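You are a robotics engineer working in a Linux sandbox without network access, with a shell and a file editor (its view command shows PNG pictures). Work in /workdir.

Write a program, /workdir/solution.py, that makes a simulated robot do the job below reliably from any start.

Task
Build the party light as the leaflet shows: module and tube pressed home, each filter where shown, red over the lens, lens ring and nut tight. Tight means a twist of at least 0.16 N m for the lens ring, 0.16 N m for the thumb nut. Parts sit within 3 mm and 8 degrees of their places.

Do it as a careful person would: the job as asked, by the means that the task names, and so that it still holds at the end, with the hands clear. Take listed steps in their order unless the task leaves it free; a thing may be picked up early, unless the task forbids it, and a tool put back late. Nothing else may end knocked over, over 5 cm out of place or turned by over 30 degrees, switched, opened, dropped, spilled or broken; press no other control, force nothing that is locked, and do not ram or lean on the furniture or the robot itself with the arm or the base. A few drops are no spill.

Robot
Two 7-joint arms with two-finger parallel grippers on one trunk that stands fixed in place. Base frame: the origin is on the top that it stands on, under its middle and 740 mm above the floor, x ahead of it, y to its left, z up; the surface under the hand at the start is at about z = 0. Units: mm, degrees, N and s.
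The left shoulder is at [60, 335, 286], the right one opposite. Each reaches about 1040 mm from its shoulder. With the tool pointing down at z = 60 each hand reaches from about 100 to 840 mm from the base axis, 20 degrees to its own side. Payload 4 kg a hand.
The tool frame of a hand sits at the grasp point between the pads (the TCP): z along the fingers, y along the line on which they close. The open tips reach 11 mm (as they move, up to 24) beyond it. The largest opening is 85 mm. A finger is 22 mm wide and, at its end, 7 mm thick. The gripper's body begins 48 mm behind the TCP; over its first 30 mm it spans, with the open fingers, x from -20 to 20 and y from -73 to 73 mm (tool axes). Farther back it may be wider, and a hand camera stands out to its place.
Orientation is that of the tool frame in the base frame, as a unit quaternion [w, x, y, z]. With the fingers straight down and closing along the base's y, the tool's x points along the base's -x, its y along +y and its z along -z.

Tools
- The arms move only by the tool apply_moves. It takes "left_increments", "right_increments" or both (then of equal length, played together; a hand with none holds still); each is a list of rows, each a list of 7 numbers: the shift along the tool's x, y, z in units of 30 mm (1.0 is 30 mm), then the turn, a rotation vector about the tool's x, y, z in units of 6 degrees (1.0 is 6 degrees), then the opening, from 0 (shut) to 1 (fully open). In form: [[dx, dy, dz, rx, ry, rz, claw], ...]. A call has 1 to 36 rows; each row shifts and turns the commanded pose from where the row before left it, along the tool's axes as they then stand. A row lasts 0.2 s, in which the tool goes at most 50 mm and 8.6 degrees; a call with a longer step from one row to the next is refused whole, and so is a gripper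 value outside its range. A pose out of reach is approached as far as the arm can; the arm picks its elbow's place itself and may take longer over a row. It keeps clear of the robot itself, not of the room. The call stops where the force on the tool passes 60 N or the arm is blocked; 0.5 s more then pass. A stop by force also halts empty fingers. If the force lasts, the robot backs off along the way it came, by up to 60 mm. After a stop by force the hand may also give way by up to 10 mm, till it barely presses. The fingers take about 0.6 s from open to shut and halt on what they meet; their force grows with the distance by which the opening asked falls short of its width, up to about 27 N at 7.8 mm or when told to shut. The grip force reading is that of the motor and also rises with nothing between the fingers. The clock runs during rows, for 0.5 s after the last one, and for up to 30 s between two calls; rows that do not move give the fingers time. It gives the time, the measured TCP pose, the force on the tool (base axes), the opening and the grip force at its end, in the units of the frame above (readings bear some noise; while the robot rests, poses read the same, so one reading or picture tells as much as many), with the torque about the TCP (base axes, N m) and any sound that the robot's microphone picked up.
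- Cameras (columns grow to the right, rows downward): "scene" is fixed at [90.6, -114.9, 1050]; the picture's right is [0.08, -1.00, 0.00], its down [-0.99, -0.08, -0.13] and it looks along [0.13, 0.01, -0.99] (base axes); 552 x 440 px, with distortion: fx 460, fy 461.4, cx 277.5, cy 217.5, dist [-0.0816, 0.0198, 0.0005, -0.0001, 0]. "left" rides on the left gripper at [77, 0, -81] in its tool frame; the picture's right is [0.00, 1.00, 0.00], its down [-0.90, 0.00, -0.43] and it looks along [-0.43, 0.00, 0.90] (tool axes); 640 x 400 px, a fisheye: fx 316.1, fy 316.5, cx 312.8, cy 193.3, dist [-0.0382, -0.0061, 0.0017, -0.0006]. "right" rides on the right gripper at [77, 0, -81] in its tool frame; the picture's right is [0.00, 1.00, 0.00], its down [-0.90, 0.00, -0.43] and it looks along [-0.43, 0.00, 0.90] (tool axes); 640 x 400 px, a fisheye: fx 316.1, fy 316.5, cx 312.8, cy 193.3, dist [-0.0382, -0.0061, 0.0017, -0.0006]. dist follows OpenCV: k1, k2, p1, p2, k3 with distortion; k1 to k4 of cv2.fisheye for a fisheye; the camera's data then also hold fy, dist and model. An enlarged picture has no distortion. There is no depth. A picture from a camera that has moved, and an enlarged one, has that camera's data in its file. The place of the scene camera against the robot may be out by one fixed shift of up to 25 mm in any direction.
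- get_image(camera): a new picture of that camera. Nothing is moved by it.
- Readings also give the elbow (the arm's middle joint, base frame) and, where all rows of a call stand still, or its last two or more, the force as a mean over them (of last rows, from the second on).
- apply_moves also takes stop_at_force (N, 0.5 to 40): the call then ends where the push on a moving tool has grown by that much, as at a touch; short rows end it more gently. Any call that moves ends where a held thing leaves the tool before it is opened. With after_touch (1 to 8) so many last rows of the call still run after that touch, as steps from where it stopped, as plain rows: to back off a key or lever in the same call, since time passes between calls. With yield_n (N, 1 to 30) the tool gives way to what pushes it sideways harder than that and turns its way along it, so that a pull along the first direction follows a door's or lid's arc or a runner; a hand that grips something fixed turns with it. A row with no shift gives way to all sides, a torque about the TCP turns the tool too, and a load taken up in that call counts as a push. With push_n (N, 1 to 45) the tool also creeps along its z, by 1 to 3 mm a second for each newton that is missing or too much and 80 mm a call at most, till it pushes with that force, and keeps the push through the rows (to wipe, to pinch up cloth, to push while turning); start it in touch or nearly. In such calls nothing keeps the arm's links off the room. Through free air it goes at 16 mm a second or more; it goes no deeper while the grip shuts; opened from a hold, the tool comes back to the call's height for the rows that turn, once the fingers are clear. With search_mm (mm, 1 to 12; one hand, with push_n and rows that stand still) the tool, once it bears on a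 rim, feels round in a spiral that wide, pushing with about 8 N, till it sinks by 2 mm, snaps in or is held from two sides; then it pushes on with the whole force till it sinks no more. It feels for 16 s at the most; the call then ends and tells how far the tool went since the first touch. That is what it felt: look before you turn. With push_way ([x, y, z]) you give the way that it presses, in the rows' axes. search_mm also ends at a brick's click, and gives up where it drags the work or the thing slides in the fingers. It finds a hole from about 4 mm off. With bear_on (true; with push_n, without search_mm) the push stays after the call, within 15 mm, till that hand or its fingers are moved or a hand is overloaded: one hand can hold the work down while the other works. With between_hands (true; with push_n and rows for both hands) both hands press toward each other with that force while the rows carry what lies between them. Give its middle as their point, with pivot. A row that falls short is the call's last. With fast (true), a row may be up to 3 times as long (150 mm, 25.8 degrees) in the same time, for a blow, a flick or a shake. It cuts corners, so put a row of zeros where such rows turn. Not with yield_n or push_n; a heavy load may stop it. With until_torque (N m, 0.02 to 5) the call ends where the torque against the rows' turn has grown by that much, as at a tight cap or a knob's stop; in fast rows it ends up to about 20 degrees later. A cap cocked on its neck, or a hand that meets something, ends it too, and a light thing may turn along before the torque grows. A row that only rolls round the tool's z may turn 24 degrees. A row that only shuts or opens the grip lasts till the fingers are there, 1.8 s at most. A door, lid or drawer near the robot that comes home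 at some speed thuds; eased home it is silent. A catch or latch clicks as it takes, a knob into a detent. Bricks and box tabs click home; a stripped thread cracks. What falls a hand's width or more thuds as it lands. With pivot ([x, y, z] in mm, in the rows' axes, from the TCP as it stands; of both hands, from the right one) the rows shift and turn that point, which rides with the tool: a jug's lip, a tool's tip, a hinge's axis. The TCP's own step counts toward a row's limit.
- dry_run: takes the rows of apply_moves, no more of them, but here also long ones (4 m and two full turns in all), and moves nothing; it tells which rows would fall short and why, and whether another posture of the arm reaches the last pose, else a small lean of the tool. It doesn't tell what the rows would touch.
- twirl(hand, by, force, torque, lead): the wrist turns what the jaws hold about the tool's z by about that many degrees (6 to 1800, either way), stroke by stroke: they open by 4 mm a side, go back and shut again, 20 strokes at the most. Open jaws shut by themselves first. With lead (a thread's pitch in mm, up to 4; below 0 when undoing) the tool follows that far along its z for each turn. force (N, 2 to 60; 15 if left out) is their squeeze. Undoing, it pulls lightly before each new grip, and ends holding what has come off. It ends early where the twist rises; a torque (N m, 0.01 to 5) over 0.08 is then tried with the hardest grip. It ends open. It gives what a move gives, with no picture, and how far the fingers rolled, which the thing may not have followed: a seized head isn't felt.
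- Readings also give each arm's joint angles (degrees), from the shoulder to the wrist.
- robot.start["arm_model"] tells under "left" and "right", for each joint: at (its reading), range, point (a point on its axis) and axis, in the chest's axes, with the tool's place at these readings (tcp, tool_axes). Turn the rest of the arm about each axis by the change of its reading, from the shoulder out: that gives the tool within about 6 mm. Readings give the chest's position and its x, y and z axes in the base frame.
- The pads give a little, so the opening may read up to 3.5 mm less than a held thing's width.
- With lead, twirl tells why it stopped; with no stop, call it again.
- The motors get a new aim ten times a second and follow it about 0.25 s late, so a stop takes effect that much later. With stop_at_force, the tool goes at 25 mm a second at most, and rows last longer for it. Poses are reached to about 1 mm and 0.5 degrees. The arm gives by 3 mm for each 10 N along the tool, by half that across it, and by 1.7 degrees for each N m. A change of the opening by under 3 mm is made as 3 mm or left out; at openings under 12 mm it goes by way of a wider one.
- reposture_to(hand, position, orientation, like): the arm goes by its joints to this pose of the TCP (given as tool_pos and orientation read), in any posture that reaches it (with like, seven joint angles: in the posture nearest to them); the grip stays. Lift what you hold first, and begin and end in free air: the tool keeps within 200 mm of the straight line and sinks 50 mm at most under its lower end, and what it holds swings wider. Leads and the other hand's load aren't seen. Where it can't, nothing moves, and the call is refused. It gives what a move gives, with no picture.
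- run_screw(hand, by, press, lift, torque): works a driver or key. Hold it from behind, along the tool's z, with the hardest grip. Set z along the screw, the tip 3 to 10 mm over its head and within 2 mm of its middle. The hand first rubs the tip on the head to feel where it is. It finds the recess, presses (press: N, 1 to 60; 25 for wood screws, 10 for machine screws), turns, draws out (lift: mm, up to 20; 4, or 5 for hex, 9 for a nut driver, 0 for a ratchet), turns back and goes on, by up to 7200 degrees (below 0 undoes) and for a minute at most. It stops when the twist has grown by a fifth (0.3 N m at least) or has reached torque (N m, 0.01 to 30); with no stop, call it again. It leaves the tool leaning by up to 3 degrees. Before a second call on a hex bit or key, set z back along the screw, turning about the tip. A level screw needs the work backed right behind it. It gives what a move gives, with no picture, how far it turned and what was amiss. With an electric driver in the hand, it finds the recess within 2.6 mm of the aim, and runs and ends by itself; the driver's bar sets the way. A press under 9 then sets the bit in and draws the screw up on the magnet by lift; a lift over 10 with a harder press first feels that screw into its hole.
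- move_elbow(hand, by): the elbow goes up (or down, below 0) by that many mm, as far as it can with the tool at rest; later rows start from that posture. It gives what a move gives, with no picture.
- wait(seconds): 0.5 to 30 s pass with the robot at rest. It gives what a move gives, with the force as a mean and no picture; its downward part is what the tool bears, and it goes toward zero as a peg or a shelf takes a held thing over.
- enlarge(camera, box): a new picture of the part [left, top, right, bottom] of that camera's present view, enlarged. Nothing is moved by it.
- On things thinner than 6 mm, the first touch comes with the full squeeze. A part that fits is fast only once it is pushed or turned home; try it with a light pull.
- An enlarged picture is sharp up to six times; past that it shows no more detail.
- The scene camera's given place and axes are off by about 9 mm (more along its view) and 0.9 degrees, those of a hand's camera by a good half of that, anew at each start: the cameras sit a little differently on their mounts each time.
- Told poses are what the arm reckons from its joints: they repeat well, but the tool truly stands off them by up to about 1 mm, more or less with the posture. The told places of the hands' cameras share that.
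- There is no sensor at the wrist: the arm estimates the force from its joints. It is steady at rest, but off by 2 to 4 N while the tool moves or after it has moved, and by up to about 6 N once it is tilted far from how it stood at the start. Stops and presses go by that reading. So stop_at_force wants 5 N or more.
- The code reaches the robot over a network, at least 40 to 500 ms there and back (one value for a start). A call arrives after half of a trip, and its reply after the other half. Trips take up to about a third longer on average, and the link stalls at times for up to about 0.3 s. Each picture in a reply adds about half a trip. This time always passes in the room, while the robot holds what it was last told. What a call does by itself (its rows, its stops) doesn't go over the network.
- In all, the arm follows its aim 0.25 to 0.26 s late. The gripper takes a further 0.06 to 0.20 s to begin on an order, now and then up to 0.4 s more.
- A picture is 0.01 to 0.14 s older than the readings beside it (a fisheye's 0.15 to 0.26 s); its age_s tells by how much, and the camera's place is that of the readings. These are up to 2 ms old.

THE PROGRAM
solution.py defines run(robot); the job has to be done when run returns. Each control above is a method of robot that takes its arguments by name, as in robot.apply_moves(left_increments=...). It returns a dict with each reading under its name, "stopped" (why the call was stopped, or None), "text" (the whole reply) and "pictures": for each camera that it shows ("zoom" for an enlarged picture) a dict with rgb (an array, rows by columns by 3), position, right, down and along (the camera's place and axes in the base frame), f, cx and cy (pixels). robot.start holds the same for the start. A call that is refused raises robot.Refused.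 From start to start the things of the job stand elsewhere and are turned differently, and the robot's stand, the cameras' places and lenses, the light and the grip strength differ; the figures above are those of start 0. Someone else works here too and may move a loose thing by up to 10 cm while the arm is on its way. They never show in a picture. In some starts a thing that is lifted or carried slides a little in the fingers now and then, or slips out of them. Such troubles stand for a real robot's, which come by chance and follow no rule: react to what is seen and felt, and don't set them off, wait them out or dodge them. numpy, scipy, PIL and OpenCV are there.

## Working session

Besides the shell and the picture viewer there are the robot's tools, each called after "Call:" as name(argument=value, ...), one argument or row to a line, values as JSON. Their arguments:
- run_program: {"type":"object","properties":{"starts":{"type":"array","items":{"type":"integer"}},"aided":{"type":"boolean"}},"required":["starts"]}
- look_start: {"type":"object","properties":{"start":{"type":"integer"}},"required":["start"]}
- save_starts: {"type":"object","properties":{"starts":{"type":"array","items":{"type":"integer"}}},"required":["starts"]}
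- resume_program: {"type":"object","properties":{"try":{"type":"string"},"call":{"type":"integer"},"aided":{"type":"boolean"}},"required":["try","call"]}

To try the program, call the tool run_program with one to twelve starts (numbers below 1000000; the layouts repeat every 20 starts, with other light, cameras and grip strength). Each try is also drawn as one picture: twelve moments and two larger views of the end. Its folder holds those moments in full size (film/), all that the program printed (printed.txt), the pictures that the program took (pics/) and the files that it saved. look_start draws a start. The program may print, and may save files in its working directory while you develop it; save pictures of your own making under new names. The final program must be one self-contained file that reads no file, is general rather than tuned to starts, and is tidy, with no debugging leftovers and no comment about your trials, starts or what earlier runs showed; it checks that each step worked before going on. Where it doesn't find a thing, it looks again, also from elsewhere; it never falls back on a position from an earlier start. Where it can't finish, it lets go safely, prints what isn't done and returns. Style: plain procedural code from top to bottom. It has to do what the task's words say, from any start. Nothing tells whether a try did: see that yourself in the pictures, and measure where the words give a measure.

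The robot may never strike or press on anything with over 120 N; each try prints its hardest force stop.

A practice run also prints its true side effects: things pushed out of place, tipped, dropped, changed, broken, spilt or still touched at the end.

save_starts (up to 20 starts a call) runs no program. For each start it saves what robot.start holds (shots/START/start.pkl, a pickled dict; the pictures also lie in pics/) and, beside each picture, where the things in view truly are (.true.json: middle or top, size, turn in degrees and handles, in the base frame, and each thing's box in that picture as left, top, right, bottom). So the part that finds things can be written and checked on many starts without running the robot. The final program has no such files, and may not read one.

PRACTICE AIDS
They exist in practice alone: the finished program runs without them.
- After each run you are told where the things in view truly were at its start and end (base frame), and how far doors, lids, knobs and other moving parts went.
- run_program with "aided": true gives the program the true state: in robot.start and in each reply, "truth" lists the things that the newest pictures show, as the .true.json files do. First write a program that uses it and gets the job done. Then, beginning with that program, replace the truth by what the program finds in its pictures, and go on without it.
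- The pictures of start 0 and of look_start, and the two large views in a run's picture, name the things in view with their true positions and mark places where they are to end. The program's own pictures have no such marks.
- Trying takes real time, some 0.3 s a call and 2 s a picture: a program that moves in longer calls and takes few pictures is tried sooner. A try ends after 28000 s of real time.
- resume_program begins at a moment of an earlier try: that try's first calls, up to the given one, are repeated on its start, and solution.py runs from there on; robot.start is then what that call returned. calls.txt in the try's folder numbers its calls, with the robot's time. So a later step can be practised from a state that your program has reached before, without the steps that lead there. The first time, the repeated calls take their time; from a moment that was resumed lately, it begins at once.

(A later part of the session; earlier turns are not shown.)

```bash
cd /workdir; for s in 0 7 9 2 11; do echo == $s; awk '/STEP align/{p=1} p' runs/038_start$s/log.txt | awk '/stroke/{printf "S%s(%s,%s) ",$3,$6,$9} /pop/{printf "POP "} /snap/{printf "snap "} /hard/{printf "H(%s) ",$7} /TROUBLE/{printf "|T %s\n",$0} /skew|in grip/{printf "%s %s %s; ",$2,$3,$4} /truth (housing|wheel)/{printf "[%s %s] ",$3,$7} /fit.*(wheel|housing)/{printf "q%s ",$NF}' | cut -c1-900; echo; done
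```

```text
== 0
[housing 22.0,] q0.73 [housing 22.0,] q0.75 [wheel -158.0,] q0.87 skew -0.1 ; [wheel -158.0,] q0.88 [wheel -158.0,] q0.84 S280(0.06,-0.2) S560(0.02,-0.1) S840(-0.01,0.1) S1120(0.02,-0.1) S1400(-0.03,-0.) S1680(0.00,0.1) S1960(0.02,-0.) S2240(0.02,0.2) |T  889.1 tighten TROUBLE the right arm stopped: stopped in row 13 (right hand): the held thing left the tool; the commanded pose is now the measured one
q0.15 |T  904.9 measure_base TROUBLE the housing is not where it was
q0.81 q0.79 q0.43 q0.22 |T  951.4 measure_base TROUBLE the housing is not where it was
q0.83 q0.67 q0.20 |T  987.8 measure_base TROUBLE the housing is not where it was
q0.80 q0.56 q0.22 |T 1026.3 measure_base TROUBLE the housing is not where it was
q0.42 q0.48 q0.43 q0.58 q0.81 q0.50 q0.50 q0.49 q0.43 q0.42 q0.23 |T 1098.7 measure_base TROUBLE the housing is not where it was
q0.72 q0.80 q0.41 q0.22 |T 1135.9 measure_base TROUBLE the housing is not where it was

== 7
[housing 171.0,] q0.78 [housing 171.0,] q0.80 [wheel -98.0,] q0.92 skew 0.9 ; |T  722.6 pick TROUBLE the nut was missed
[wheel -98.0,] q0.83 [wheel -98.0,] q0.89 S280(-0.06,-0.2) S560(0.05,0.1) S840(-0.05,-0.1) S1120(0.02,0.2) S1400(-0.03,-0.1) S1680(0.01,0.1) S1960(-0.06,0.1) S2240(0.12,0.4) S2520(0.08,0.9) H(0.47) H(0.44) H(0.48) H(0.48) [wheel -101.0,] q0.85 

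== 9
[housing -96.0,] q0.88 [housing -96.0,] q0.86 [wheel -6.0,] q0.91 skew -0.2 ; [wheel -6.0,] q0.91 [wheel -6.0,] q0.86 S280(0.00,-0.2) S560(-0.01,-0.) S840(-0.04,0.1) S1120(0.11,0.3) S1400(0.08,0.4) S1680(0.05,1.) S1960(-0.03,1.3) S2240(0.21,1.7) S2520(0.06,0.8) H(0.03) S2800(0.08,0.9) H(0.12) H(0.14) H(0.14) H(0.19) [wheel -15.0,] q0.34 |T 1010.1 measure_base TROUBLE the housing is not where it was
q0.48 q0.48 q0.44 q0.65 q0.43 q0.66 q0.61 q0.41 q0.71 q0.42 q0.46 q0.57 q0.58 q0.47 [wheel -15.0,] q0.83 S3080(0.18,-0.1) H(0.39) H(0.50) H(0.41) H(0.39) [wheel -15.0,] q0.84 |T 1151.0 back_off TROUBLE the left arm stopped: out of reach
|T 1151.0 park TROUBLE no place to park the left arm
|T 1151.0 park TROUBLE no place to park the left arm

== 2
[housing -19.0,] q0.86 [housing -19.0,] q0.91 [wheel 71.0,] q0.88 skew 0.4 ; [wheel 71.0,] q0.89 [wheel 71.0,] q0.89 S280(0.10,0.3) S560(0.14,0.1) S840(-0.08,-0.2) S1120(-0.08,0.1) S1400(0.01,-0.3) S1680(-0.24,0.1) S1960(-0.03,0.2) S2240(0.03,-0.8) S2520(0.18,-1.7) H(0.37) H(0.20) H(0.33) H(0.25) [wheel 63.0,] q0.34 |T 1012.1 measure_base TROUBLE the housing is not where it was
q0.50 q0.44 q0.93 q0.74 [wheel 63.0,] q0.88 S2800(0.08,0.2) H(0.04) S3080(0.09,-1.2) H(0.13) H(0.20) H(0.16) H(0.11) [wheel 59.0,] q0.44 |T 1105.5 measure_base TROUBLE the housing is not where it was
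q0.54 q0.41 q0.83 [wheel 59.0,] q0.85 S3360(-0.09,0.3) H(0.36) H(0.39) H(0.35) H(0.30) [wheel 59.0,] q0.84 

== 11
[housing -93.0,] q0.85 [housing -93.0,] q0.80 [wheel -4.0,] q0.88 skew -0.9 ; [wheel -4.0,] q0.86 [wheel -4.0,] q0.88 S280(0.02,-0.) S560(0.07,-0.2) S840(0.00,-0.3) S1120(0.01,0.) S1400(-0.05,-0.2) S1680(0.02,-0.4) S1960(0.03,-0.3) S2240(0.15,-0.) S2520(0.18,1.7) H(0.37) H(0.32) H(0.34) H(0.41) [wheel -14.0,] q0.38 |T  907.9 measure_base TROUBLE the housing is not where it was
q0.58 q0.51 q0.82 q0.41 q0.45 [wheel -14.0,] q0.86 S2800(0.03,-0.2) H(0.34) H(0.29) H(0.33) H(0.35) [wheel -15.0,] q0.83 
```

```bash
cd /workdir; ls; ls src dev; wc -l src/*; cat dev/mk.sh; cat src/a_head.py src/b_move.py
```

```text
__pycache__
dev
old
pics
runs
shots
solution.py
src
start0
dev:
blob.py
bundle.py
cstat.py
d1.py
d2.py
d3.py
d4.py
d5.py
drops.py
e1.py
e2.py
e3.py
e4.py
e5.py
ed.py
grid.py
leaf.py
lib0.py
log.py
m1.py
m2.py
m3.py
meas.py
mk.sh
mock.py
mont.py
mounts.pkl
ortho.py
pk.py
poses.pkl
show.py
t1.py
t10.py
t2.py
t3.py
t4.py
t5.py
t6.py
t7.py
t8.py
t9.py
vz.py
x0.py
x1.py
x2.py
x3.py
x3b.py
xb.py

src:
a_head.py
b_move.py
c_see.py
d_find.py
e_scan.py
f_plan.py
g_act.py
  249 src/a_head.py
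  183 src/b_move.py
  182 src/c_see.py
   85 src/d_find.py
  194 src/e_scan.py
  127 src/f_plan.py
  421 src/g_act.py
 1441 total
cd /workdir && cat src/[a-y]_*.py dev/log.py $@ > solution.py && python3 -m py_compile solution.py
"""Builds the party light: module, tube, lens ring, wheel, four filters, thumb nut.

The hand cameras find each part by its colours and then fit its edges. A part is
measured on the table, again in the fingers and again when it has been let go.
Lengths are in mm and angles in degrees. A tool pose is (x, y, z, yaw, pitch):
yaw is the heading of the camera's side, and pitch leans the fingers that way.
The pose of a thing is a 4 x 4 matrix with its origin at the foot of its axis.
"""
import re
from collections import namedtuple
from contextlib import suppress
from functools import cache
from operator import itemgetter
from types import SimpleNamespace

import cv2
import numpy as np
from scipy.ndimage import distance_transform_edt
from scipy.spatial.transform import Rotation

UP = np.array([0.0, 0.0, 1.0])
SIDE = {"left": 1, "right": -1}
OTHER = {"left": "right", "right": "left"}
UPPER_ARM, FOREARM, WRIST = 420.8, 314.4, 309.5
LOW, HIGH, BOUNDS = 190, 350, 820

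# A shape is (solids, hollows). Each of them is a drum (x, y, radius, foot, top)
# or a box (x, y, half length, half width, foot, top).
SPOKES = [(50, 0), (0, 50), (-50, 0), (0, -50)]
FILTER = ([(0, 0, 13, 0, 6), (0, 0, 15.6, 6, 17)], [(0, 0, 11.7, 14.8, 17), (0, 0, 10.7, 0, 5.8)])
SHAPES = {
    "housing": (
        [(38, 0, 79.2, 59.4, 0, 40), (0, 0, 16.45, 40, 50.7), (50, 0, 12.75, 40, 46.4),
         (50, 0, 6.95, 46.4, 97.4), (50, 0, 4, 4, 97.4, 111.7), (50, 0, 2.9, 111.7, 132)]
        + [(38 + x, y, 2.4, 40, 40) for x in (71, -71) for y in (51, -51)],
        [(0, 0, 7.2, 41, 50.7)],
    ),
    "module": ([(0, 0, 7, 0, 9), (0, 0, 11.4, 9, 27)], []),
    "tube": (
        [(0, 0, 20, 0, 34.1), (0, 0, 17.7, 34.1, 42)] + [(0, 0, 20, z, z + 1) for z in (20, 24, 28)],
        [(0, 0, 15.5, 0, 42), (0, 0, 16.7, 0, 33)],
    ),
    "ring": ([(0, 0, 21.75, 0, 16)], [(0, 0, 15, 14, 16), (0, 0, 19.7, 0, 10), (0, 0, 14.9, 10, 10)]),
    "wheel": (
        [(0, 0, 71.7, 0, 6), (0, 0, 12.25, 6, 24)],
        [(x, y, 13.6, 0, 6) for x, y in SPOKES] + [(0, 0, 4.4, 4.4, 0, 24)],
    ),
    "red": FILTER, "yellow": FILTER, "blue": FILTER, "green": FILTER,
    "nut": ([(0, 0, 8.7, 0, 5), (0, 0, 14.05, 5, 16)], [(0, 0, 3.5, 0, 16)]),
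}

# A part's width in the fingers and how far above its foot they end; what it is mounted on, and where;
# the heights of its foot on the rim of that place and when it has been set in; the turn that its thread takes.
Part = namedtuple("Part", "width pads base seat rim rest thread", defaults=[0])
PARTS = {
    "module": Part(22.8, 11, "housing", (0, 0, 41.5), 51, 42.5),
    "tube": Part(40.2, 14, "housing", (0, 0, 40), 51, 41),
    "ring": Part(43.8, 4, "housing", (0, 0, 74), 82, 78.2, 1050),
    "wheel": Part(24.6, 8, "housing", (50, 0, 97.4), 132, 97.4),
    "red": Part(31.6, 8.5, "wheel", (-50, 0, 0), 103.4, 97.4),
    "yellow": Part(31.6, 8.5, "wheel", (0, 50, 0), 103.4, 97.4),
    "blue": Part(31.6, 8.5, "wheel", (50, 0, 0), 103.4, 97.4),
    "green": Part(31.6, 8.5, "wheel", (0, -50, 0), 103.4, 97.4),
    "nut": Part(28.2, 4, "wheel", (0, 0, 24), 132, 127, 2350),
}
PUSH_FITS, FILTERS = ("module", "tube"), ("red", "yellow", "blue", "green")
SPARE = 12

state = SimpleNamespace()


class Trouble(Exception):
    """A step did not go as planned."""


# ---------------------------------------------------------------- geometry

def frame(place=(0, 0, 0), turn=(0, 0, 0)):
    pose = np.eye(4)
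    pose[:3, :3] = Rotation.from_rotvec(np.radians(turn)).as_matrix()
    pose[:3, 3] = place
    return pose


def carried(pose, points):
    return points @ pose[:3, :3].T + pose[:3, 3]


def local(pose, points):
    return (points - pose[:3, 3]) @ pose[:3, :3]


def heading(vector):
    return np.degrees(np.arctan2(vector[..., 1], vector[..., 0]))


def wrapped(angle):
    return (angle + 180) % 360 - 180


def length(vector):
    return np.linalg.norm(vector, axis=-1)


def circle(radius, count):
    angle = np.linspace(0, 2 * np.pi, count, endpoint=False)
    return radius * np.c_[np.cos(angle), np.sin(angle), 0 * angle]


def gap_to_solid(solid, points):
    x, y, z = points[..., 0] - solid[0], points[..., 1] - solid[1], points[..., 2]
    if len(solid) == 5:
        sideways = np.hypot(x, y) - solid[2]
    else:
        sideways = np.maximum(abs(x) - solid[2], abs(y) - solid[3])
    return np.maximum(sideways, np.maximum(solid[-2] - z, z - solid[-1]))


def body(name):
    """The shape of a thing with its hollows filled."""
    return SHAPES[name][0], []


def gap_to(shape, pose, points):
    """How far points are from a shape; below zero inside it."""
    points = local(pose, points)
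    gap = np.min([gap_to_solid(solid, points) for solid in shape[0]], axis=0)
    for *outline, foot, top in shape[1]:
        gap = np.maximum(gap, -gap_to_solid((*outline, foot - 0.3, top + 0.3), points))
    return gap


def height(name):
    return max(solid[-1] for solid in SHAPES[name][0])


def seat_of(name, housing=None):
    """Where a part belongs; the wheel is taken as it stands within its play."""
    if name == "housing":
        return state.things[name] if housing is None else housing
    pose = seat_of(PARTS[name].base, housing) @ frame(PARTS[name].seat)
    return pose @ state.play if name == "wheel" else pose


def rest_of(name):
    """Where a part comes to rest when it is put in, before any pressing or screwing."""
    pose = seat_of(name)
    pose[2, 3] = PARTS[name].rest
    return pose


def known_things(housing=None):
    """The poses of the loose things and of those on the housing, as far as they are known."""
    housing = state.things.get("housing") if housing is None else housing
    return state.things | {name: seat_of(name, housing) for name in state.mounted if housing is not None}


# ---------------------------------------------------------------- the arms

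def tool_axes(poses):
    yaw, pitch = np.radians(poses[..., 3]), np.radians(poses[..., 4])
    c, s, cp, sp = np.cos(yaw), np.sin(yaw), np.cos(pitch), np.sin(pitch)
    rows = [[c * cp, s, c * sp], [s * cp, -c, s * sp], [sp, 0 * c, -cp]]
    return np.stack([np.stack(row, -1) for row in rows], -2)


def tool_frame(pose):
    result = frame(pose[:3])
    result[:3, :3] = tool_axes(np.asarray(pose, float))
    return result


def raised(pose, by):
    return pose + np.array([0, 0, by, 0, 0])


def tips(width):
    """How far the finger tips reach beyond the TCP at this opening."""
    return -32.6 + np.sqrt(57.15 ** 2 - (width / 2 - 4.9) ** 2)


def shoulder(hand):
    return np.array([60.0, 330.0 * SIDE[hand], 286.0])


def posture(hand, poses):
    """The joint angles that reach these poses with the elbow up."""
    axes = tool_axes(poses)
    along = axes[..., 2]
    reach = poses[..., :3] - WRIST * along - shoulder(hand)
    span, swing = length(reach), np.radians(heading(reach))

    def corner(a, b, opposite):
        return np.arccos(np.clip((a * a + b * b - opposite ** 2) / (2 * a * b), -1, 1))

    def about(axis, a, b):
        return np.arctan2(np.sum(np.cross(a, b) * axis, -1), np.sum(a * b, -1))

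    bend = np.pi - corner(UPPER_ARM, FOREARM, span)
    lean = np.arccos(reach[..., 2] / span) - corner(UPPER_ARM, span, FOREARM)
    outward = np.stack([np.cos(swing), np.sin(swing), 0 * swing], -1)
    fore = outward * np.sin(lean + bend)[..., None] + UP * np.cos(lean + bend)[..., None]
    hinge = np.cross(fore, along)
    side = SIDE[hand]
    joints = [-side * swing, lean, 0 * lean, bend, side * about(fore, np.cross(UP, outward), hinge),
              np.arccos(np.clip(np.sum(fore * along, -1), -1, 1)),
              side * about(along, hinge, -axes[..., 1])]
    return np.degrees(np.stack(joints, -1))


def arm_chain(hand, joints):
    """Shoulder, elbow, wrist and TCP for rows of joint angles, and the tool's axes."""
    rolls = joints[:, ::2] * SIDE[hand] * [-1, 1, 1, 1] + [0, 0, 0, 180]
    turn, places = Rotation.identity(), [shoulder(hand) + 0 * joints[:, :3]]
    for i, link in enumerate((UPPER_ARM, FOREARM, WRIST)):
        turn = turn * Rotation.from_euler("ZY", np.c_[rolls[:, i], joints[:, 2 * i + 1]], degrees=True)
        places.append(places[-1] + turn.apply(link * UP))
    return np.stack(places, 1), (turn * Rotation.from_rotvec(rolls[:, 3:] * UP, degrees=True)).as_matrix()


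def joint_room(joints):
    """Degrees left to the nearest end of the joints' useful ranges."""
    low = np.array([-150, -110, -90, 22, -125, -90, -169])
    high = np.array([150, 110, 90, 141, 125, 112, 169])
    return np.minimum(joints - low, high - joints).min(-1)


def arm_balls(hand, joints, width, load=()):
    """Balls that cover load, hand and forearm: their middles, radii, and a weight for each one's gap."""
    half, end = width / 2, tips(width)
    pairs = [(7.5, half + 3.6, end - 3.6, 3.6, 3), (5.5, half + 6, end - 14, 6, 3),
             (5, half + 7, end - 28, 7, 2), (8, half + 9, end - 44, 9, 2), (4, half + 24, end - 52, 10, 1),
             (0, 18, -68, 22, 1), (0, 52, -70, 22, 1)]
    balls = [(i * x, j * y, z, r, w) for x, y, z, r, w in pairs for i in {1, -1 if x else 1} for j in (1, -1)]
    balls += [(x, j * y, z, r, 1) for x, y, z, r in [(81, 10, -98, 24), (57, 22, -150, 34)] for j in (1, -1)]
    balls += [(-40, 0, -102, 26, 1)] + [(0, 0, -z, 46, 1) for z in range(110, 311, 40)]
    balls = np.array(balls + [(*point, 0, 1) for point in load], float)
    places, axes = arm_chain(hand, joints)
    middles = places[:, 3:] + balls[:, :3] @ axes.transpose(0, 2, 1)
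    forearm = places[:, 2:3] + np.linspace(0.2, 1, 5)[:, None] * (places[:, 1:2] - places[:, 2:3])
    return np.concatenate([middles, forearm], 1), np.r_[balls[:, 3], [55] * 5], np.r_[balls[:, 4], [1] * 5]


def fingers(width):
    """The two fingers as a shape in the tool frame, a little larger than they are."""
    half, end = width / 2, tips(width)
    steps = [(4, 11.5, 4.3, end - 39, end + 0.5), (11, 12, 6, end - 45, end - 5),
             (17, 15, 17, end - 90, end - 30)]
    return [(0, j * (half + y), hx, hy, low, high) for y, hx, hy, low, high in steps for j in (1, -1)], []


# ---------------------------------------------------------------- room and routes

def obstacles():
    stand = [(0, 0, 52, 0, 90), (-10, 0, 86, 28, 80, 103), (-88, 0, 102, 30, 0, 450)]
    stand += [(*shoulder(hand)[:2], 55, 0, 345) for hand in SIDE]
    stand += [(0, side * (BOUNDS + 500), 2000, 500, -100, 2000) for side in SIDE.values()]
    easel, wall = [(70, 0, 70, 222, 0, 315)], [(705, 0, 500, 2000, -100, 2000)]
    things = [(body(name), pose) for name, pose in [*known_things().items(), *state.coming]]
    return [((stand, []), np.eye(4)), ((easel, []), state.leaflet @ frame(turn=(0, 30, 0))),
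            ((wall, []), state.leaflet)] + things


def room_at(points):
    gaps = [gap_to(shape, pose, points) for shape, pose in obstacles()]
    gaps += [np.maximum(on_map(spread, points), points[..., 2] - top) for spread, top in state.clutter]
    return np.min(gaps, axis=0)


def holds(hand):
    return state.held is not None and state.held.hand == hand


def clearance(hand, joints, width, load=()):
    """The least gap, for each posture, between the arm with its load and all that is known to be about."""
    middles, radii, weights = arm_balls(hand, joints, width, load)
    chain = arm_chain(OTHER[hand], posture(OTHER[hand], state.parking[OTHER[hand]])[None])[0][0]
    spine = np.concatenate([np.linspace(a, b, 6) for a, b in zip(chain, chain[1:])])
    other_arm = (length(middles[:, :, None] - spine) - np.repeat([65, 65, 95], 6)).min(-1)
    table = middles[..., 2] + 5 * (weights - 1)
    return ((np.min([table, room_at(middles), other_arm], axis=0) - radii) * weights).min(-1)


def lifts(hand, pose):
    """The postures straight above a pose from which the arm may swing."""
    poses = np.array([raised(pose, z - pose[2]) for z in np.arange(max(pose[2], LOW), max(pose[2], 440) + 1, 50)])
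    joints = posture(hand, poses)
    return [tuple(row) for row in joints[:max(1, np.cumprod(joint_room(joints) > -2).sum())]]


def route(hand, goal):
    """The shortest clear chain of postures from above the hand to above a goal, or None."""
    width = state.opening[hand] or state.read[hand + "_width"]
    load = carried(state.held.pose, contour(state.held.name)[::8]) if holds(hand) else ()

    @cache
    def is_clear(a, b):
        gaps = clearance(hand, np.linspace(a, b, 40), width, load)
        return gaps.min() > np.clip(gaps[[0, -1]].min() - 3, 0, 20)

    firsts, lasts = lifts(hand, state.aim[hand]), lifts(hand, goal)
    detours = [[]]
    for lean, bend in ((-2, 100), (18, 72)):
        early, late = ((joints[0], lean, 0, bend, 0, 180 - lean - bend, joints[6]) for joints in (firsts[0], lasts[0]))
        detours += [[early], [late], [early, late]]
    chains = [(6 * (i + j) + 25 * len(detour), [first, *detour, last]) for detour in detours
              for i, first in enumerate(firsts) for j, last in enumerate(lasts)]
    for _, chain in sorted(chains):
        if all(is_clear(a, b) for a, b in zip(chain, chain[1:])):
            return np.array(chain)
    return None


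# ---------------------------------------------------------------- moving

def note(reply):
    """Keeps a reply's readings. A push fit is fast from its snap until it pops."""
    state.read.update({key: value for key, value in reply.items() if key != "pictures"})
    for sound in re.findall("snap|pop", " ".join(re.findall("heard.*", reply["text"]))):
        state.fast = sound == "snap"
    return reply


def measured_frame(hand):
    w, x, y, z = state.read[hand + "_orientation"]
    pose = frame(state.read[hand + "_tool_pos"])
    pose[:3, :3] = Rotation.from_quat([x, y, z, w]).as_matrix()
    return pose


def as_pose(tool):
    return np.r_[tool[:3, 3], heading(tool[:3, 1]) + 90, np.degrees(np.arctan2(tool[2, 0], -tool[2, 2]))]


def measured(hand):
    return as_pose(measured_frame(hand))


def set_aim(hand, tool):
    state.command[hand], state.aim[hand] = tool, as_pose(tool)


def play(hand, rows, **options):
    """Sends rows of steps and openings. Tells whether a touch that was asked for ended them."""
    for first in range(0, len(rows), 36):
        part = np.round(np.array(rows[first:first + 36]) / (30, 30, 30, 6, 6, 6, 85), 7).tolist()
        reply = note(state.robot.apply_moves(**{hand + "_increments": part}, **options))
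        if "as much as was asked" in (reply["stopped"] or ""):
            set_aim(hand, tool_frame(raised(state.aim[hand], measured(hand)[2] - state.aim[hand][2])))
            return True
        if reply["stopped"] or "out of reach" in reply["text"]:
            set_aim(hand, measured_frame(hand))
            raise Trouble(f"the {hand} arm stopped: {reply['stopped'] or 'out of reach'}")
    return False


def follow(hand, goals, rest=0, step=45, turn=8, **options):
    """Goes straight from one tool frame to the next, by at most so many mm and degrees a row."""
    rows = []
    for goal in goals:
        change = np.linalg.inv(state.command[hand]) @ goal
        shift, spin = change[:3, 3], Rotation.from_matrix(change[:3, :3]).as_rotvec(degrees=True)
        count = int(np.ceil(max(length(shift) / step, length(spin) / turn, 1)))
        rows += [[*shift @ frame(turn=spin * k / count)[:3, :3] / count, *spin / count, state.opening[hand]]
                 for k in range(count)]
        set_aim(hand, goal)
    return play(hand, rows + [[0] * 6 + [state.opening[hand]]] * rest, **options)


def go(hand, goal, **options):
    return follow(hand, [tool_frame(goal)], **options)


def roll(hand, by, shift):
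    """Shifts an upright hand a little along its own axes, and then turns it about the vertical."""
    shares = np.linspace(0, 1, int(abs(by) // 170) + 2)
    follow(hand, [state.command[hand] @ frame(shift, -by * share * UP) for share in shares], turn=22.5)


def set_opening(hand, *widths):
    state.opening[hand] = widths[-1]
    play(hand, [[0] * 6 + [width] for width in widths])


def frames_of(hand, joints):
    places, axes = arm_chain(hand, joints)
    return [frame(place, Rotation.from_matrix(turn).as_rotvec(degrees=True)) for place, turn in zip(places[:, 3], axes)]


def swing(hand, start, end):
    """Goes from one posture to another by the joints or, if the robot declines, along the same way by rows."""
    legs = np.linspace(start, end, int(max(abs(end - start)[[0, 4, 5]]) // 80) + 2)
    for before, joints in zip(legs, legs[1:]):
        way = frames_of(hand, np.linspace(before, joints, 9)[1:])
        x, y, z, w = Rotation.from_matrix(way[-1][:3, :3]).as_quat().tolist()
        try:
            reply = note(state.robot.reposture_to(hand=hand, position=way[-1][:3, 3].tolist(),
                                                  orientation=[w, x, y, z], like=joints.tolist()))
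        except state.robot.Refused:
            follow(hand, way)
            continue
        set_aim(hand, measured_frame(hand) if reply["stopped"] else way[-1])
        if reply["stopped"]:
            raise Trouble(f"the {hand} arm stopped: {reply['stopped']}")


def travel(hand, goal, rest=2):
    """Straight up, over, and straight down, with the other arm parked."""
    if not state.parked[OTHER[hand]]:
        park(OTHER[hand])
    chain = route(hand, goal)
    if chain is None:
        raise Trouble(f"no clear way for the {hand} arm")
    state.parked[hand] = False
    rise = frames_of(hand, chain[:1])[0][2, 3] - state.aim[hand][2]
    if rise > 1:
        go(hand, raised(state.aim[hand], rise))
    for joints in chain[1:]:
        swing(hand, np.array(state.read[hand + "_joint angles"]), joints)
    go(hand, goal, rest=rest)


def park(hand):
    """Takes an arm out of the way, to its own side."""
    for angle in sorted(range(-60, 141, 10), key=lambda angle: abs(angle - 88)):
        yaw = SIDE[hand] * angle
        place = np.r_[carried(frame(shoulder(hand), (0, 0, yaw)), np.array([300, 0, 0]))[:2], HIGH, yaw, 0]
        if clearance(hand, posture(hand, place[None]), 85)[0] > 40 and route(hand, place) is not None:
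            travel(hand, place, rest=0)
            state.parking[hand], state.parked[hand] = place, True
            return
    raise Trouble(f"no place to park the {hand} arm")
```

```bash
cd /workdir; cat src/g_act.py
```

```text
# ---------------------------------------------------------------- handling parts

def look(hand, name, pose):
    return close_view(hand, carried(pose, 1.15 * contour(name)))


def find(name):
    """Looks for a thing from above where it last was, and then from farther and farther away."""
    last = state.last[name][:2, 3]
    survey([name], [last, *sorted(LOOKOUTS, key=lambda spot: length(spot - last))])


def lose(name, pose, why):
    state.things.pop(name, None)
    state.last[name] = pose
    return Trouble(f"the {name} {why}")


def is_held(hand, name):
    return abs(state.read[hand + "_width"] - PARTS[name].width) < 3.5


def lower(hand, pose, above):
    """Comes down to a pose, feeling its way over the last so many mm."""
    go(hand, raised(pose, above), step=25)
    if go(hand, pose, rest=1, step=5, stop_at_force=8):
        raise Trouble("something is in the fingers' way")


def withdraw(hand, name):
    """Opens the fingers round a part and draws them up."""
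    set_opening(hand, PARTS[name].width + SPARE - 3)
    go(hand, hover(state.aim[hand]), rest=2, step=15)


def pick(name, hand, grip, pose):
    """Measures a part from just above, grips it and lifts it."""
    width, believed = PARTS[name].width, state.things[name]
    set_opening(hand, width + SPARE)
    travel(hand, raised(pose, 70))
    seen, quality = fit_in_place(look(hand, name, believed), name, believed)
    if quality < 0.55:
        raise lose(name, believed, "is not where it was")
    state.things[name] = seen
    planned, pose = pose, nearest_yaw(tool_poses(grip, seen), pose[3])
    if length(pose[:3] - planned[:3]) > 8:
        raise Trouble(f"the {name} has moved")
    pitch = np.radians(pose[4])
    pose[2] = max(pose[2], 2 + tips(width) * np.cos(pitch) + 11 * abs(np.sin(pitch)))
    state.last[name] = state.things.pop(name)
    lower(hand, pose, 50)
    set_opening(hand, 0)
    if not is_held(hand, name):
        raise Trouble(f"the {name} was missed")
    state.held = SimpleNamespace(name=name, hand=hand, pose=np.linalg.inv(measured_frame(hand)) @ seen)
    state.held.pose[1, 3] = 0
    go(hand, hover(pose), step=20)


def measure_grip():
    """Finds how the part sits in the fingers."""
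    held = state.held
    if not is_held(held.hand, held.name):
        raise Trouble(f"the {held.name} has left the fingers")
    view = look(held.hand, held.name, measured_frame(held.hand) @ held.pose)
    shape, pose, axes = SHAPES[held.name], view.tool @ held.pose, view.tool[:3, :3]
    spin, hidden = 3 if held.name == "wheel" else 0, [(fingers(view.width), view.tool)]
    pose, quality = fit(view, shape, pose, (2, 0.5, 0, 0, 2, spin), 4, hidden, axes)
    slid, better = fit(view, shape, pose, (5, 0.5, 5, 0, 10, spin), 12, hidden, axes)
    if better > quality + 0.1:
        pose, quality = slid, better
    if quality < 0.4:
        raise Trouble(f"cannot see how the {held.name} is held")
    held.pose = np.linalg.inv(view.tool) @ pose


def measure_base(hand, name):
    """Measures the housing or the mounted wheel."""
    believed = seat_of(name)
    pose, quality = fit_in_place(look(hand, name, believed), name, believed, reach=6)
    if quality < 0.45:
        raise lose("housing", seat_of("housing"), "is not where it was")
    if name == "wheel":
        state.play = state.play @ np.linalg.inv(believed) @ pose
    else:
        state.things[name] = pose


def carry_to(goal):
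    """Brings the held part over a goal."""
    cost, pose = plan_placing(goal)
    if cost == np.inf:
        raise Trouble(f"cannot put the {state.held.name} there with this grip")
    travel(state.held.hand, hover(pose), rest=3)
    measure_grip()


def pose_for(goal):
    """The tool pose, near the present one, that puts the held part at a goal."""
    return nearest_yaw(tool_poses(state.held.pose, goal), state.aim[state.held.hand][3])


def foot_height():
    return (measured_frame(state.held.hand) @ state.held.pose)[2, 3]


def release(pose):
    hand, name = state.held.hand, state.held.name
    state.held, state.things[name] = None, pose
    withdraw(hand, name)


def put_down():
    """Sets the held part on a free spot of the table."""
    hand, station = state.held.hand, way_station(state.held.name)
    state.space[length((GRID - station[:3, 3])[..., :2]) < 50] = 0
    carry_to(station)
    pose = pose_for(station)
    go(hand, hover(pose))
    lower(hand, raised(pose, 8), 32)
    go(hand, raised(pose, -1), step=1.5, stop_at_force=6)
    release(station)


def take(name, direct=True):
    """Picks a part up for its place or, where one grip will not do, for another spot on the table."""
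    if name not in state.things:
        find(name)
    cost, *plan = plan_move(name, state.things[name], rest_of(name))
    if cost == np.inf or not direct:
        cost, *plan = plan_move(name, state.things[name], way_station(name))
    pick(name, *plan)


def shift(name):
    if not state.held:
        take(name, direct=False)
    put_down()


# ---------------------------------------------------------------- fitting parts

def seat(name):
    """Lowers the held part into its place; where it meets the rim, tries a little to each side."""
    hand, spec, pose = state.held.hand, PARTS[name], pose_for(rest_of(name))
    go(hand, hover(pose))
    lower(hand, raised(pose, spec.rim - spec.rest + 4), 25)
    for count, offset in enumerate([np.zeros(3), *circle(1.1, 6), *circle(2.2, 9)]):
        attempt = pose + [*offset, (0, 2, -2)[count % 3] * (name == "wheel"), 0]
        go(hand, raised(attempt, state.aim[hand][2] - pose[2]), rest=1)
        go(hand, raised(attempt, -1.5), rest=1, step=1.5, stop_at_force=6)
        if not is_held(hand, name):
            raise Trouble(f"the {name} has left the fingers")
        L('   seat', name, count, 'foot %.1f' % foot_height(), state.read[hand + '_wrist_force'], state.read[hand + '_tool_pos'], attempt)
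        if foot_height() < min(spec.rim - 2, spec.rest + 7):
            return
        go(hand, raised(state.aim[hand], 5))
    raise Trouble(f"the {name} does not go in")


def check(hand, name, goal):
    """Looks whether a part that has been let go sits where it should."""
    view, freedom = look(hand, name, goal), (1, 1, 2, 0, 0, 3 if name == "wheel" else 0)
    pose, quality = max((fit_thing(view, name, frame(z * UP) @ goal, freedom, 3) for z in (0, 3, 6, 9)), key=QUALITY)
    L('   check', name, local(goal, pose[:3, 3]), 'q %.2f' % quality)
    if quality < 0.45:
        raise Trouble(f"the {name} is not at its place")
    if length(pose[:3, 3] - goal[:3, 3]) > 3:
        raise Trouble(f"the {name} is not home")


def press(hand):
    """Pushes down step by step, giving way sideways, until a snap is heard or the push is high; then eases off."""
    idle = np.array(state.read[hand + "_wrist_force"])
    for _ in range(9):
        push = state.read[hand + "_wrist_force"] - idle
        L('   press', push, state.read[hand + '_tool_pos'], state.aim[hand])
        if state.fast or push[2] > 32:
            break
        go(hand, state.aim[hand] + [*0.35 * push[:2], -2.5, 0, 0])
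    go(hand, np.r_[measured(hand)[:3], state.aim[hand][3:]], step=6)


def go_over(name, opening):
    """Brings an upright hand over a mounted part. Gives the hand, its pose round the part and how far it can turn."""
    hand, start, sweep = screwing_range(name)
    set_opening(hand, opening)
    travel(hand, hover(start), rest=3)
    measure_base(hand, PARTS[name].base)
    return hand, nearest_yaw(tool_poses(grip_for(name, 0), seat_of(name) @ frame(1 * UP)), start[3]), sweep


def press_on_top(name):
    """Presses a part home with the finger tips."""
    opening = PARTS[name].width - 10
    hand, pose, _ = go_over(name, opening)
    pose[2] = PARTS[name].rest + height(name) + tips(opening)
    lower(hand, raised(pose, 2), 20)
    press(hand)
    state.opening[hand] += 4
    go(hand, hover(pose), step=15)
    if not state.fast:
        raise Trouble(f"the {name} does not snap in")


def press_under_ring():
    """Presses a tube that has come loose home again, with a leaning grip below the ring."""
    options = [(cost - 2 * lean, hand, lean, pose[3]) for hand in SIDE for lean in (50, 60)
               for poses in [tool_poses(grip_for("tube", lean, 2.5), rest_of("tube"))]
               for cost, pose in zip(costs(hand, poses, PARTS["tube"].width + SPARE), poses)]
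    cost, hand, lean, yaw = min(options)
    if cost == np.inf:
        raise Trouble("cannot reach the loose tube")
    grip = grip_for("tube", lean, 2.5)
    set_opening(hand, PARTS["tube"].width + SPARE)
    travel(hand, hover(nearest_yaw(tool_poses(grip, rest_of("tube")), yaw)), rest=3)
    measure_base(hand, "housing")
    lower(hand, nearest_yaw(tool_poses(grip, rest_of("tube")), yaw), 45)
    shut_gently(hand, "tube")
    press(hand)
    withdraw(hand, "tube")
    if not state.fast:
        raise Trouble("the tube does not snap in")


def mount(name):
    """Gets a part into a grip that suits its place, and puts it there."""
    if name in PUSH_FITS and state.fast and not state.held:
        return
    if state.held and state.setbacks % 3 == 2:
        put_down()
    for _ in range(3):
        if not state.held:
            take(name)
        if plan_placing(rest_of(name))[0] < np.inf:
            break
        put_down()
    else:
        raise Trouble(f"found no grip for the {name}")
    hand = state.held.hand
    carry_to(rest_of(name))
    measure_base(hand, PARTS[name].base)
    seat(name)
    if name in PUSH_FITS:
        press(hand)
        if not state.fast:
            measure_grip()
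            if foot_height() > PARTS[name].rest + 4:
                raise Trouble(f"the {name} is stuck")
    release(rest_of(name))
    if name not in PUSH_FITS:
        check(hand, name, rest_of(name))
    elif not state.fast:
        press_on_top(name)


# ---------------------------------------------------------------- turning parts

def twist(hand):
    return state.read[hand + "_moment"][2]


def give_way(hand, down=0):
    """The shift from the aim to where a gripped part holds the hand, along the line on which the fingers close."""
    return 0, local(state.command[hand], measured_frame(hand)[:3, 3])[1], down


def shut_gently(hand, name):
    """Shuts the fingers on a mounted part by stages, so that the hand has time to give way."""
    width = PARTS[name].width
    set_opening(hand, width + 2, width - 1, width - 4, 0)
    if not is_held(hand, name):
        raise Trouble(f"the {name} was missed")


def hard_twist(hand, name):
    """Turns a part a little with the hardest grip. Gives by how much the twist falls when the fingers open."""
    shut_gently(hand, name)
    roll(hand, -10, give_way(hand, 1))
    loaded = twist(hand)
    set_opening(hand, PARTS[name].width + 8)
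    L('   hard %.2f -> %.2f  D %.2f' % (loaded, twist(hand), loaded - twist(hand)), state.read[hand + '_wrist_force'], state.read[hand + '_tool_pos'], state.aim[hand])
    drop = loaded - twist(hand)
    roll(hand, 10, (0, 0, -1))
    return drop


def tighten(name):
    """Runs a part down its thread with a light grip, which cannot lever the tube out, and then pulls it tight."""
    if name == "ring" and not state.fast:
        press_under_ring()
    spec = PARTS[name]
    hand, start, sweep = go_over(name, spec.width + 8)
    lower(hand, start, 25)
    while state.turned < spec.thread + 900:
        set_opening(hand, spec.width + 1, spec.width - 2.5)
        L('   light', state.read[hand + '_tool_pos'], state.aim[hand], state.read[hand + '_wrist_force'], state.read[hand + '_width'], state.read[hand + '_gripper_force'])
        roll(hand, -sweep, give_way(hand, 2))
        if not is_held(hand, name):
            raise lose("housing", seat_of("housing"), "is not where it was")
        offset, loaded = give_way(hand, -2), twist(hand)
        set_opening(hand, spec.width + 8)
        L('   stroke', state.turned + sweep, '%.2f D %.2f' % (loaded, loaded - twist(hand)), np.array(offset))
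        roll(hand, sweep, offset)
        state.turned += sweep
        tight = state.turned >= spec.thread and hard_twist(hand, name) > 0.08 and np.mean(
            [hard_twist(hand, name) for _ in range(3)]) > 0.1
        if name == "ring" and not state.fast:
            raise Trouble("the tube has come loose")
        if tight:
            go(hand, hover(state.aim[hand]), rest=2, step=15)
            measure_base(hand, spec.base)
            return check(hand, name, seat_of(name))
    raise Trouble(f"the {name} does not get tight")


def wheel_skew(hand):
    """How far the wheel is turned from where the red filter is right over the lens."""
    measure_base(hand, "housing")
    measure_base(hand, "wheel")
    L('   skew %.1f' % heading(state.play[:3, 0]))
    return heading(state.play[:3, 0])


def align(name):
    """Turns the wheel within its play until it is true."""
    hand, start, _ = go_over(name, PARTS[name].width + 8)
    for _ in range(4):
        if abs(wheel_skew(hand)) < 1.2:
            return
        lower(hand, start, 25)
        shut_gently(hand, name)
        for _ in range(2):
            measure_base(hand, name)
            L('   in grip %.1f' % heading(state.play[:3, 0]))
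            roll(hand, -np.clip(heading(state.play[:3, 0]), -6, 6), give_way(hand))
        withdraw(hand, name)
    raise Trouble("the wheel stays askew")


# ---------------------------------------------------------------- the job

def back_off():
    """After a setback: opens fingers that hold nothing, lifts the hands and unwinds the arms."""
    if state.held and not is_held(state.held.hand, state.held.name):
        state.last[state.held.name], state.held = measured_frame(state.held.hand), None
    for hand in SIDE:
        if not holds(hand) and state.opening[hand] == 0:
            set_opening(hand, min(85, max(30, state.read[hand + "_width"] + 10)))
        if state.aim[hand][2] < LOW + 20:
            with suppress(Trouble):
                go(hand, hover(state.aim[hand]), step=15)
        joints = np.array(state.read[hand + "_joint angles"])
        if abs(joints[2]) > 60 or joint_room(joints) < -5:
            swing(hand, joints, np.array([joints[0], 18, 0, 72, 0, 90, joints[6]]))


def persist(action, name):
    """Tries a step again after each setback, a limited number of times."""
    for state.setbacks in range(8):
        try:
            if state.setbacks:
                back_off()
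            if "housing" not in state.things:
                find("housing")
            return action(name)
        except (Trouble, state.robot.Refused) as trouble:
            print(f"Setback: {trouble}")
    raise Trouble(f"gave up on the {name}")


def build():
    get_ready()
    survey(list(SIGNS), LOOKOUTS, least=3)
    for name in PARTS:
        if name in PUSH_FITS:
            state.fast = False
        if name == "wheel":
            for other in filter(gets_shut_in, list(PARTS)[4:]):
                persist(shift, other)
        if name == "nut":
            persist(align, "wheel")
        persist(mount, name)
        state.things.pop(name, None)
        state.mounted.append(name)
        if PARTS[name].thread:
            state.turned = 0
            persist(tighten, name)
        state.done.append(name)


def let_go():
    """Lowers the held part until it touches, and opens the fingers."""
    hand = state.held.hand
    go(hand, raised(state.aim[hand], -state.aim[hand][2]), step=5, stop_at_force=6)
    release(measured_frame(hand) @ state.held.pose)


def clear_hands():
    """Sets down what is still held and parks the arms."""
    for set_down in (put_down, put_down, let_go):
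        with suppress(Trouble, state.robot.Refused):
            back_off()
            if state.held:
                set_down() if "housing" in state.things else let_go()
            for hand in SIDE:
                if not state.parked[hand] and state.leaflet is not None:
                    park(hand)
            return


def run(robot):
    begin(robot)
    try:
        build()
    except (Trouble, robot.Refused) as trouble:
        print(f"Stopped: {trouble}. Not done: {', '.join(name for name in PARTS if name not in state.done)}")
    clear_hands()
    print("done", state.done)
```

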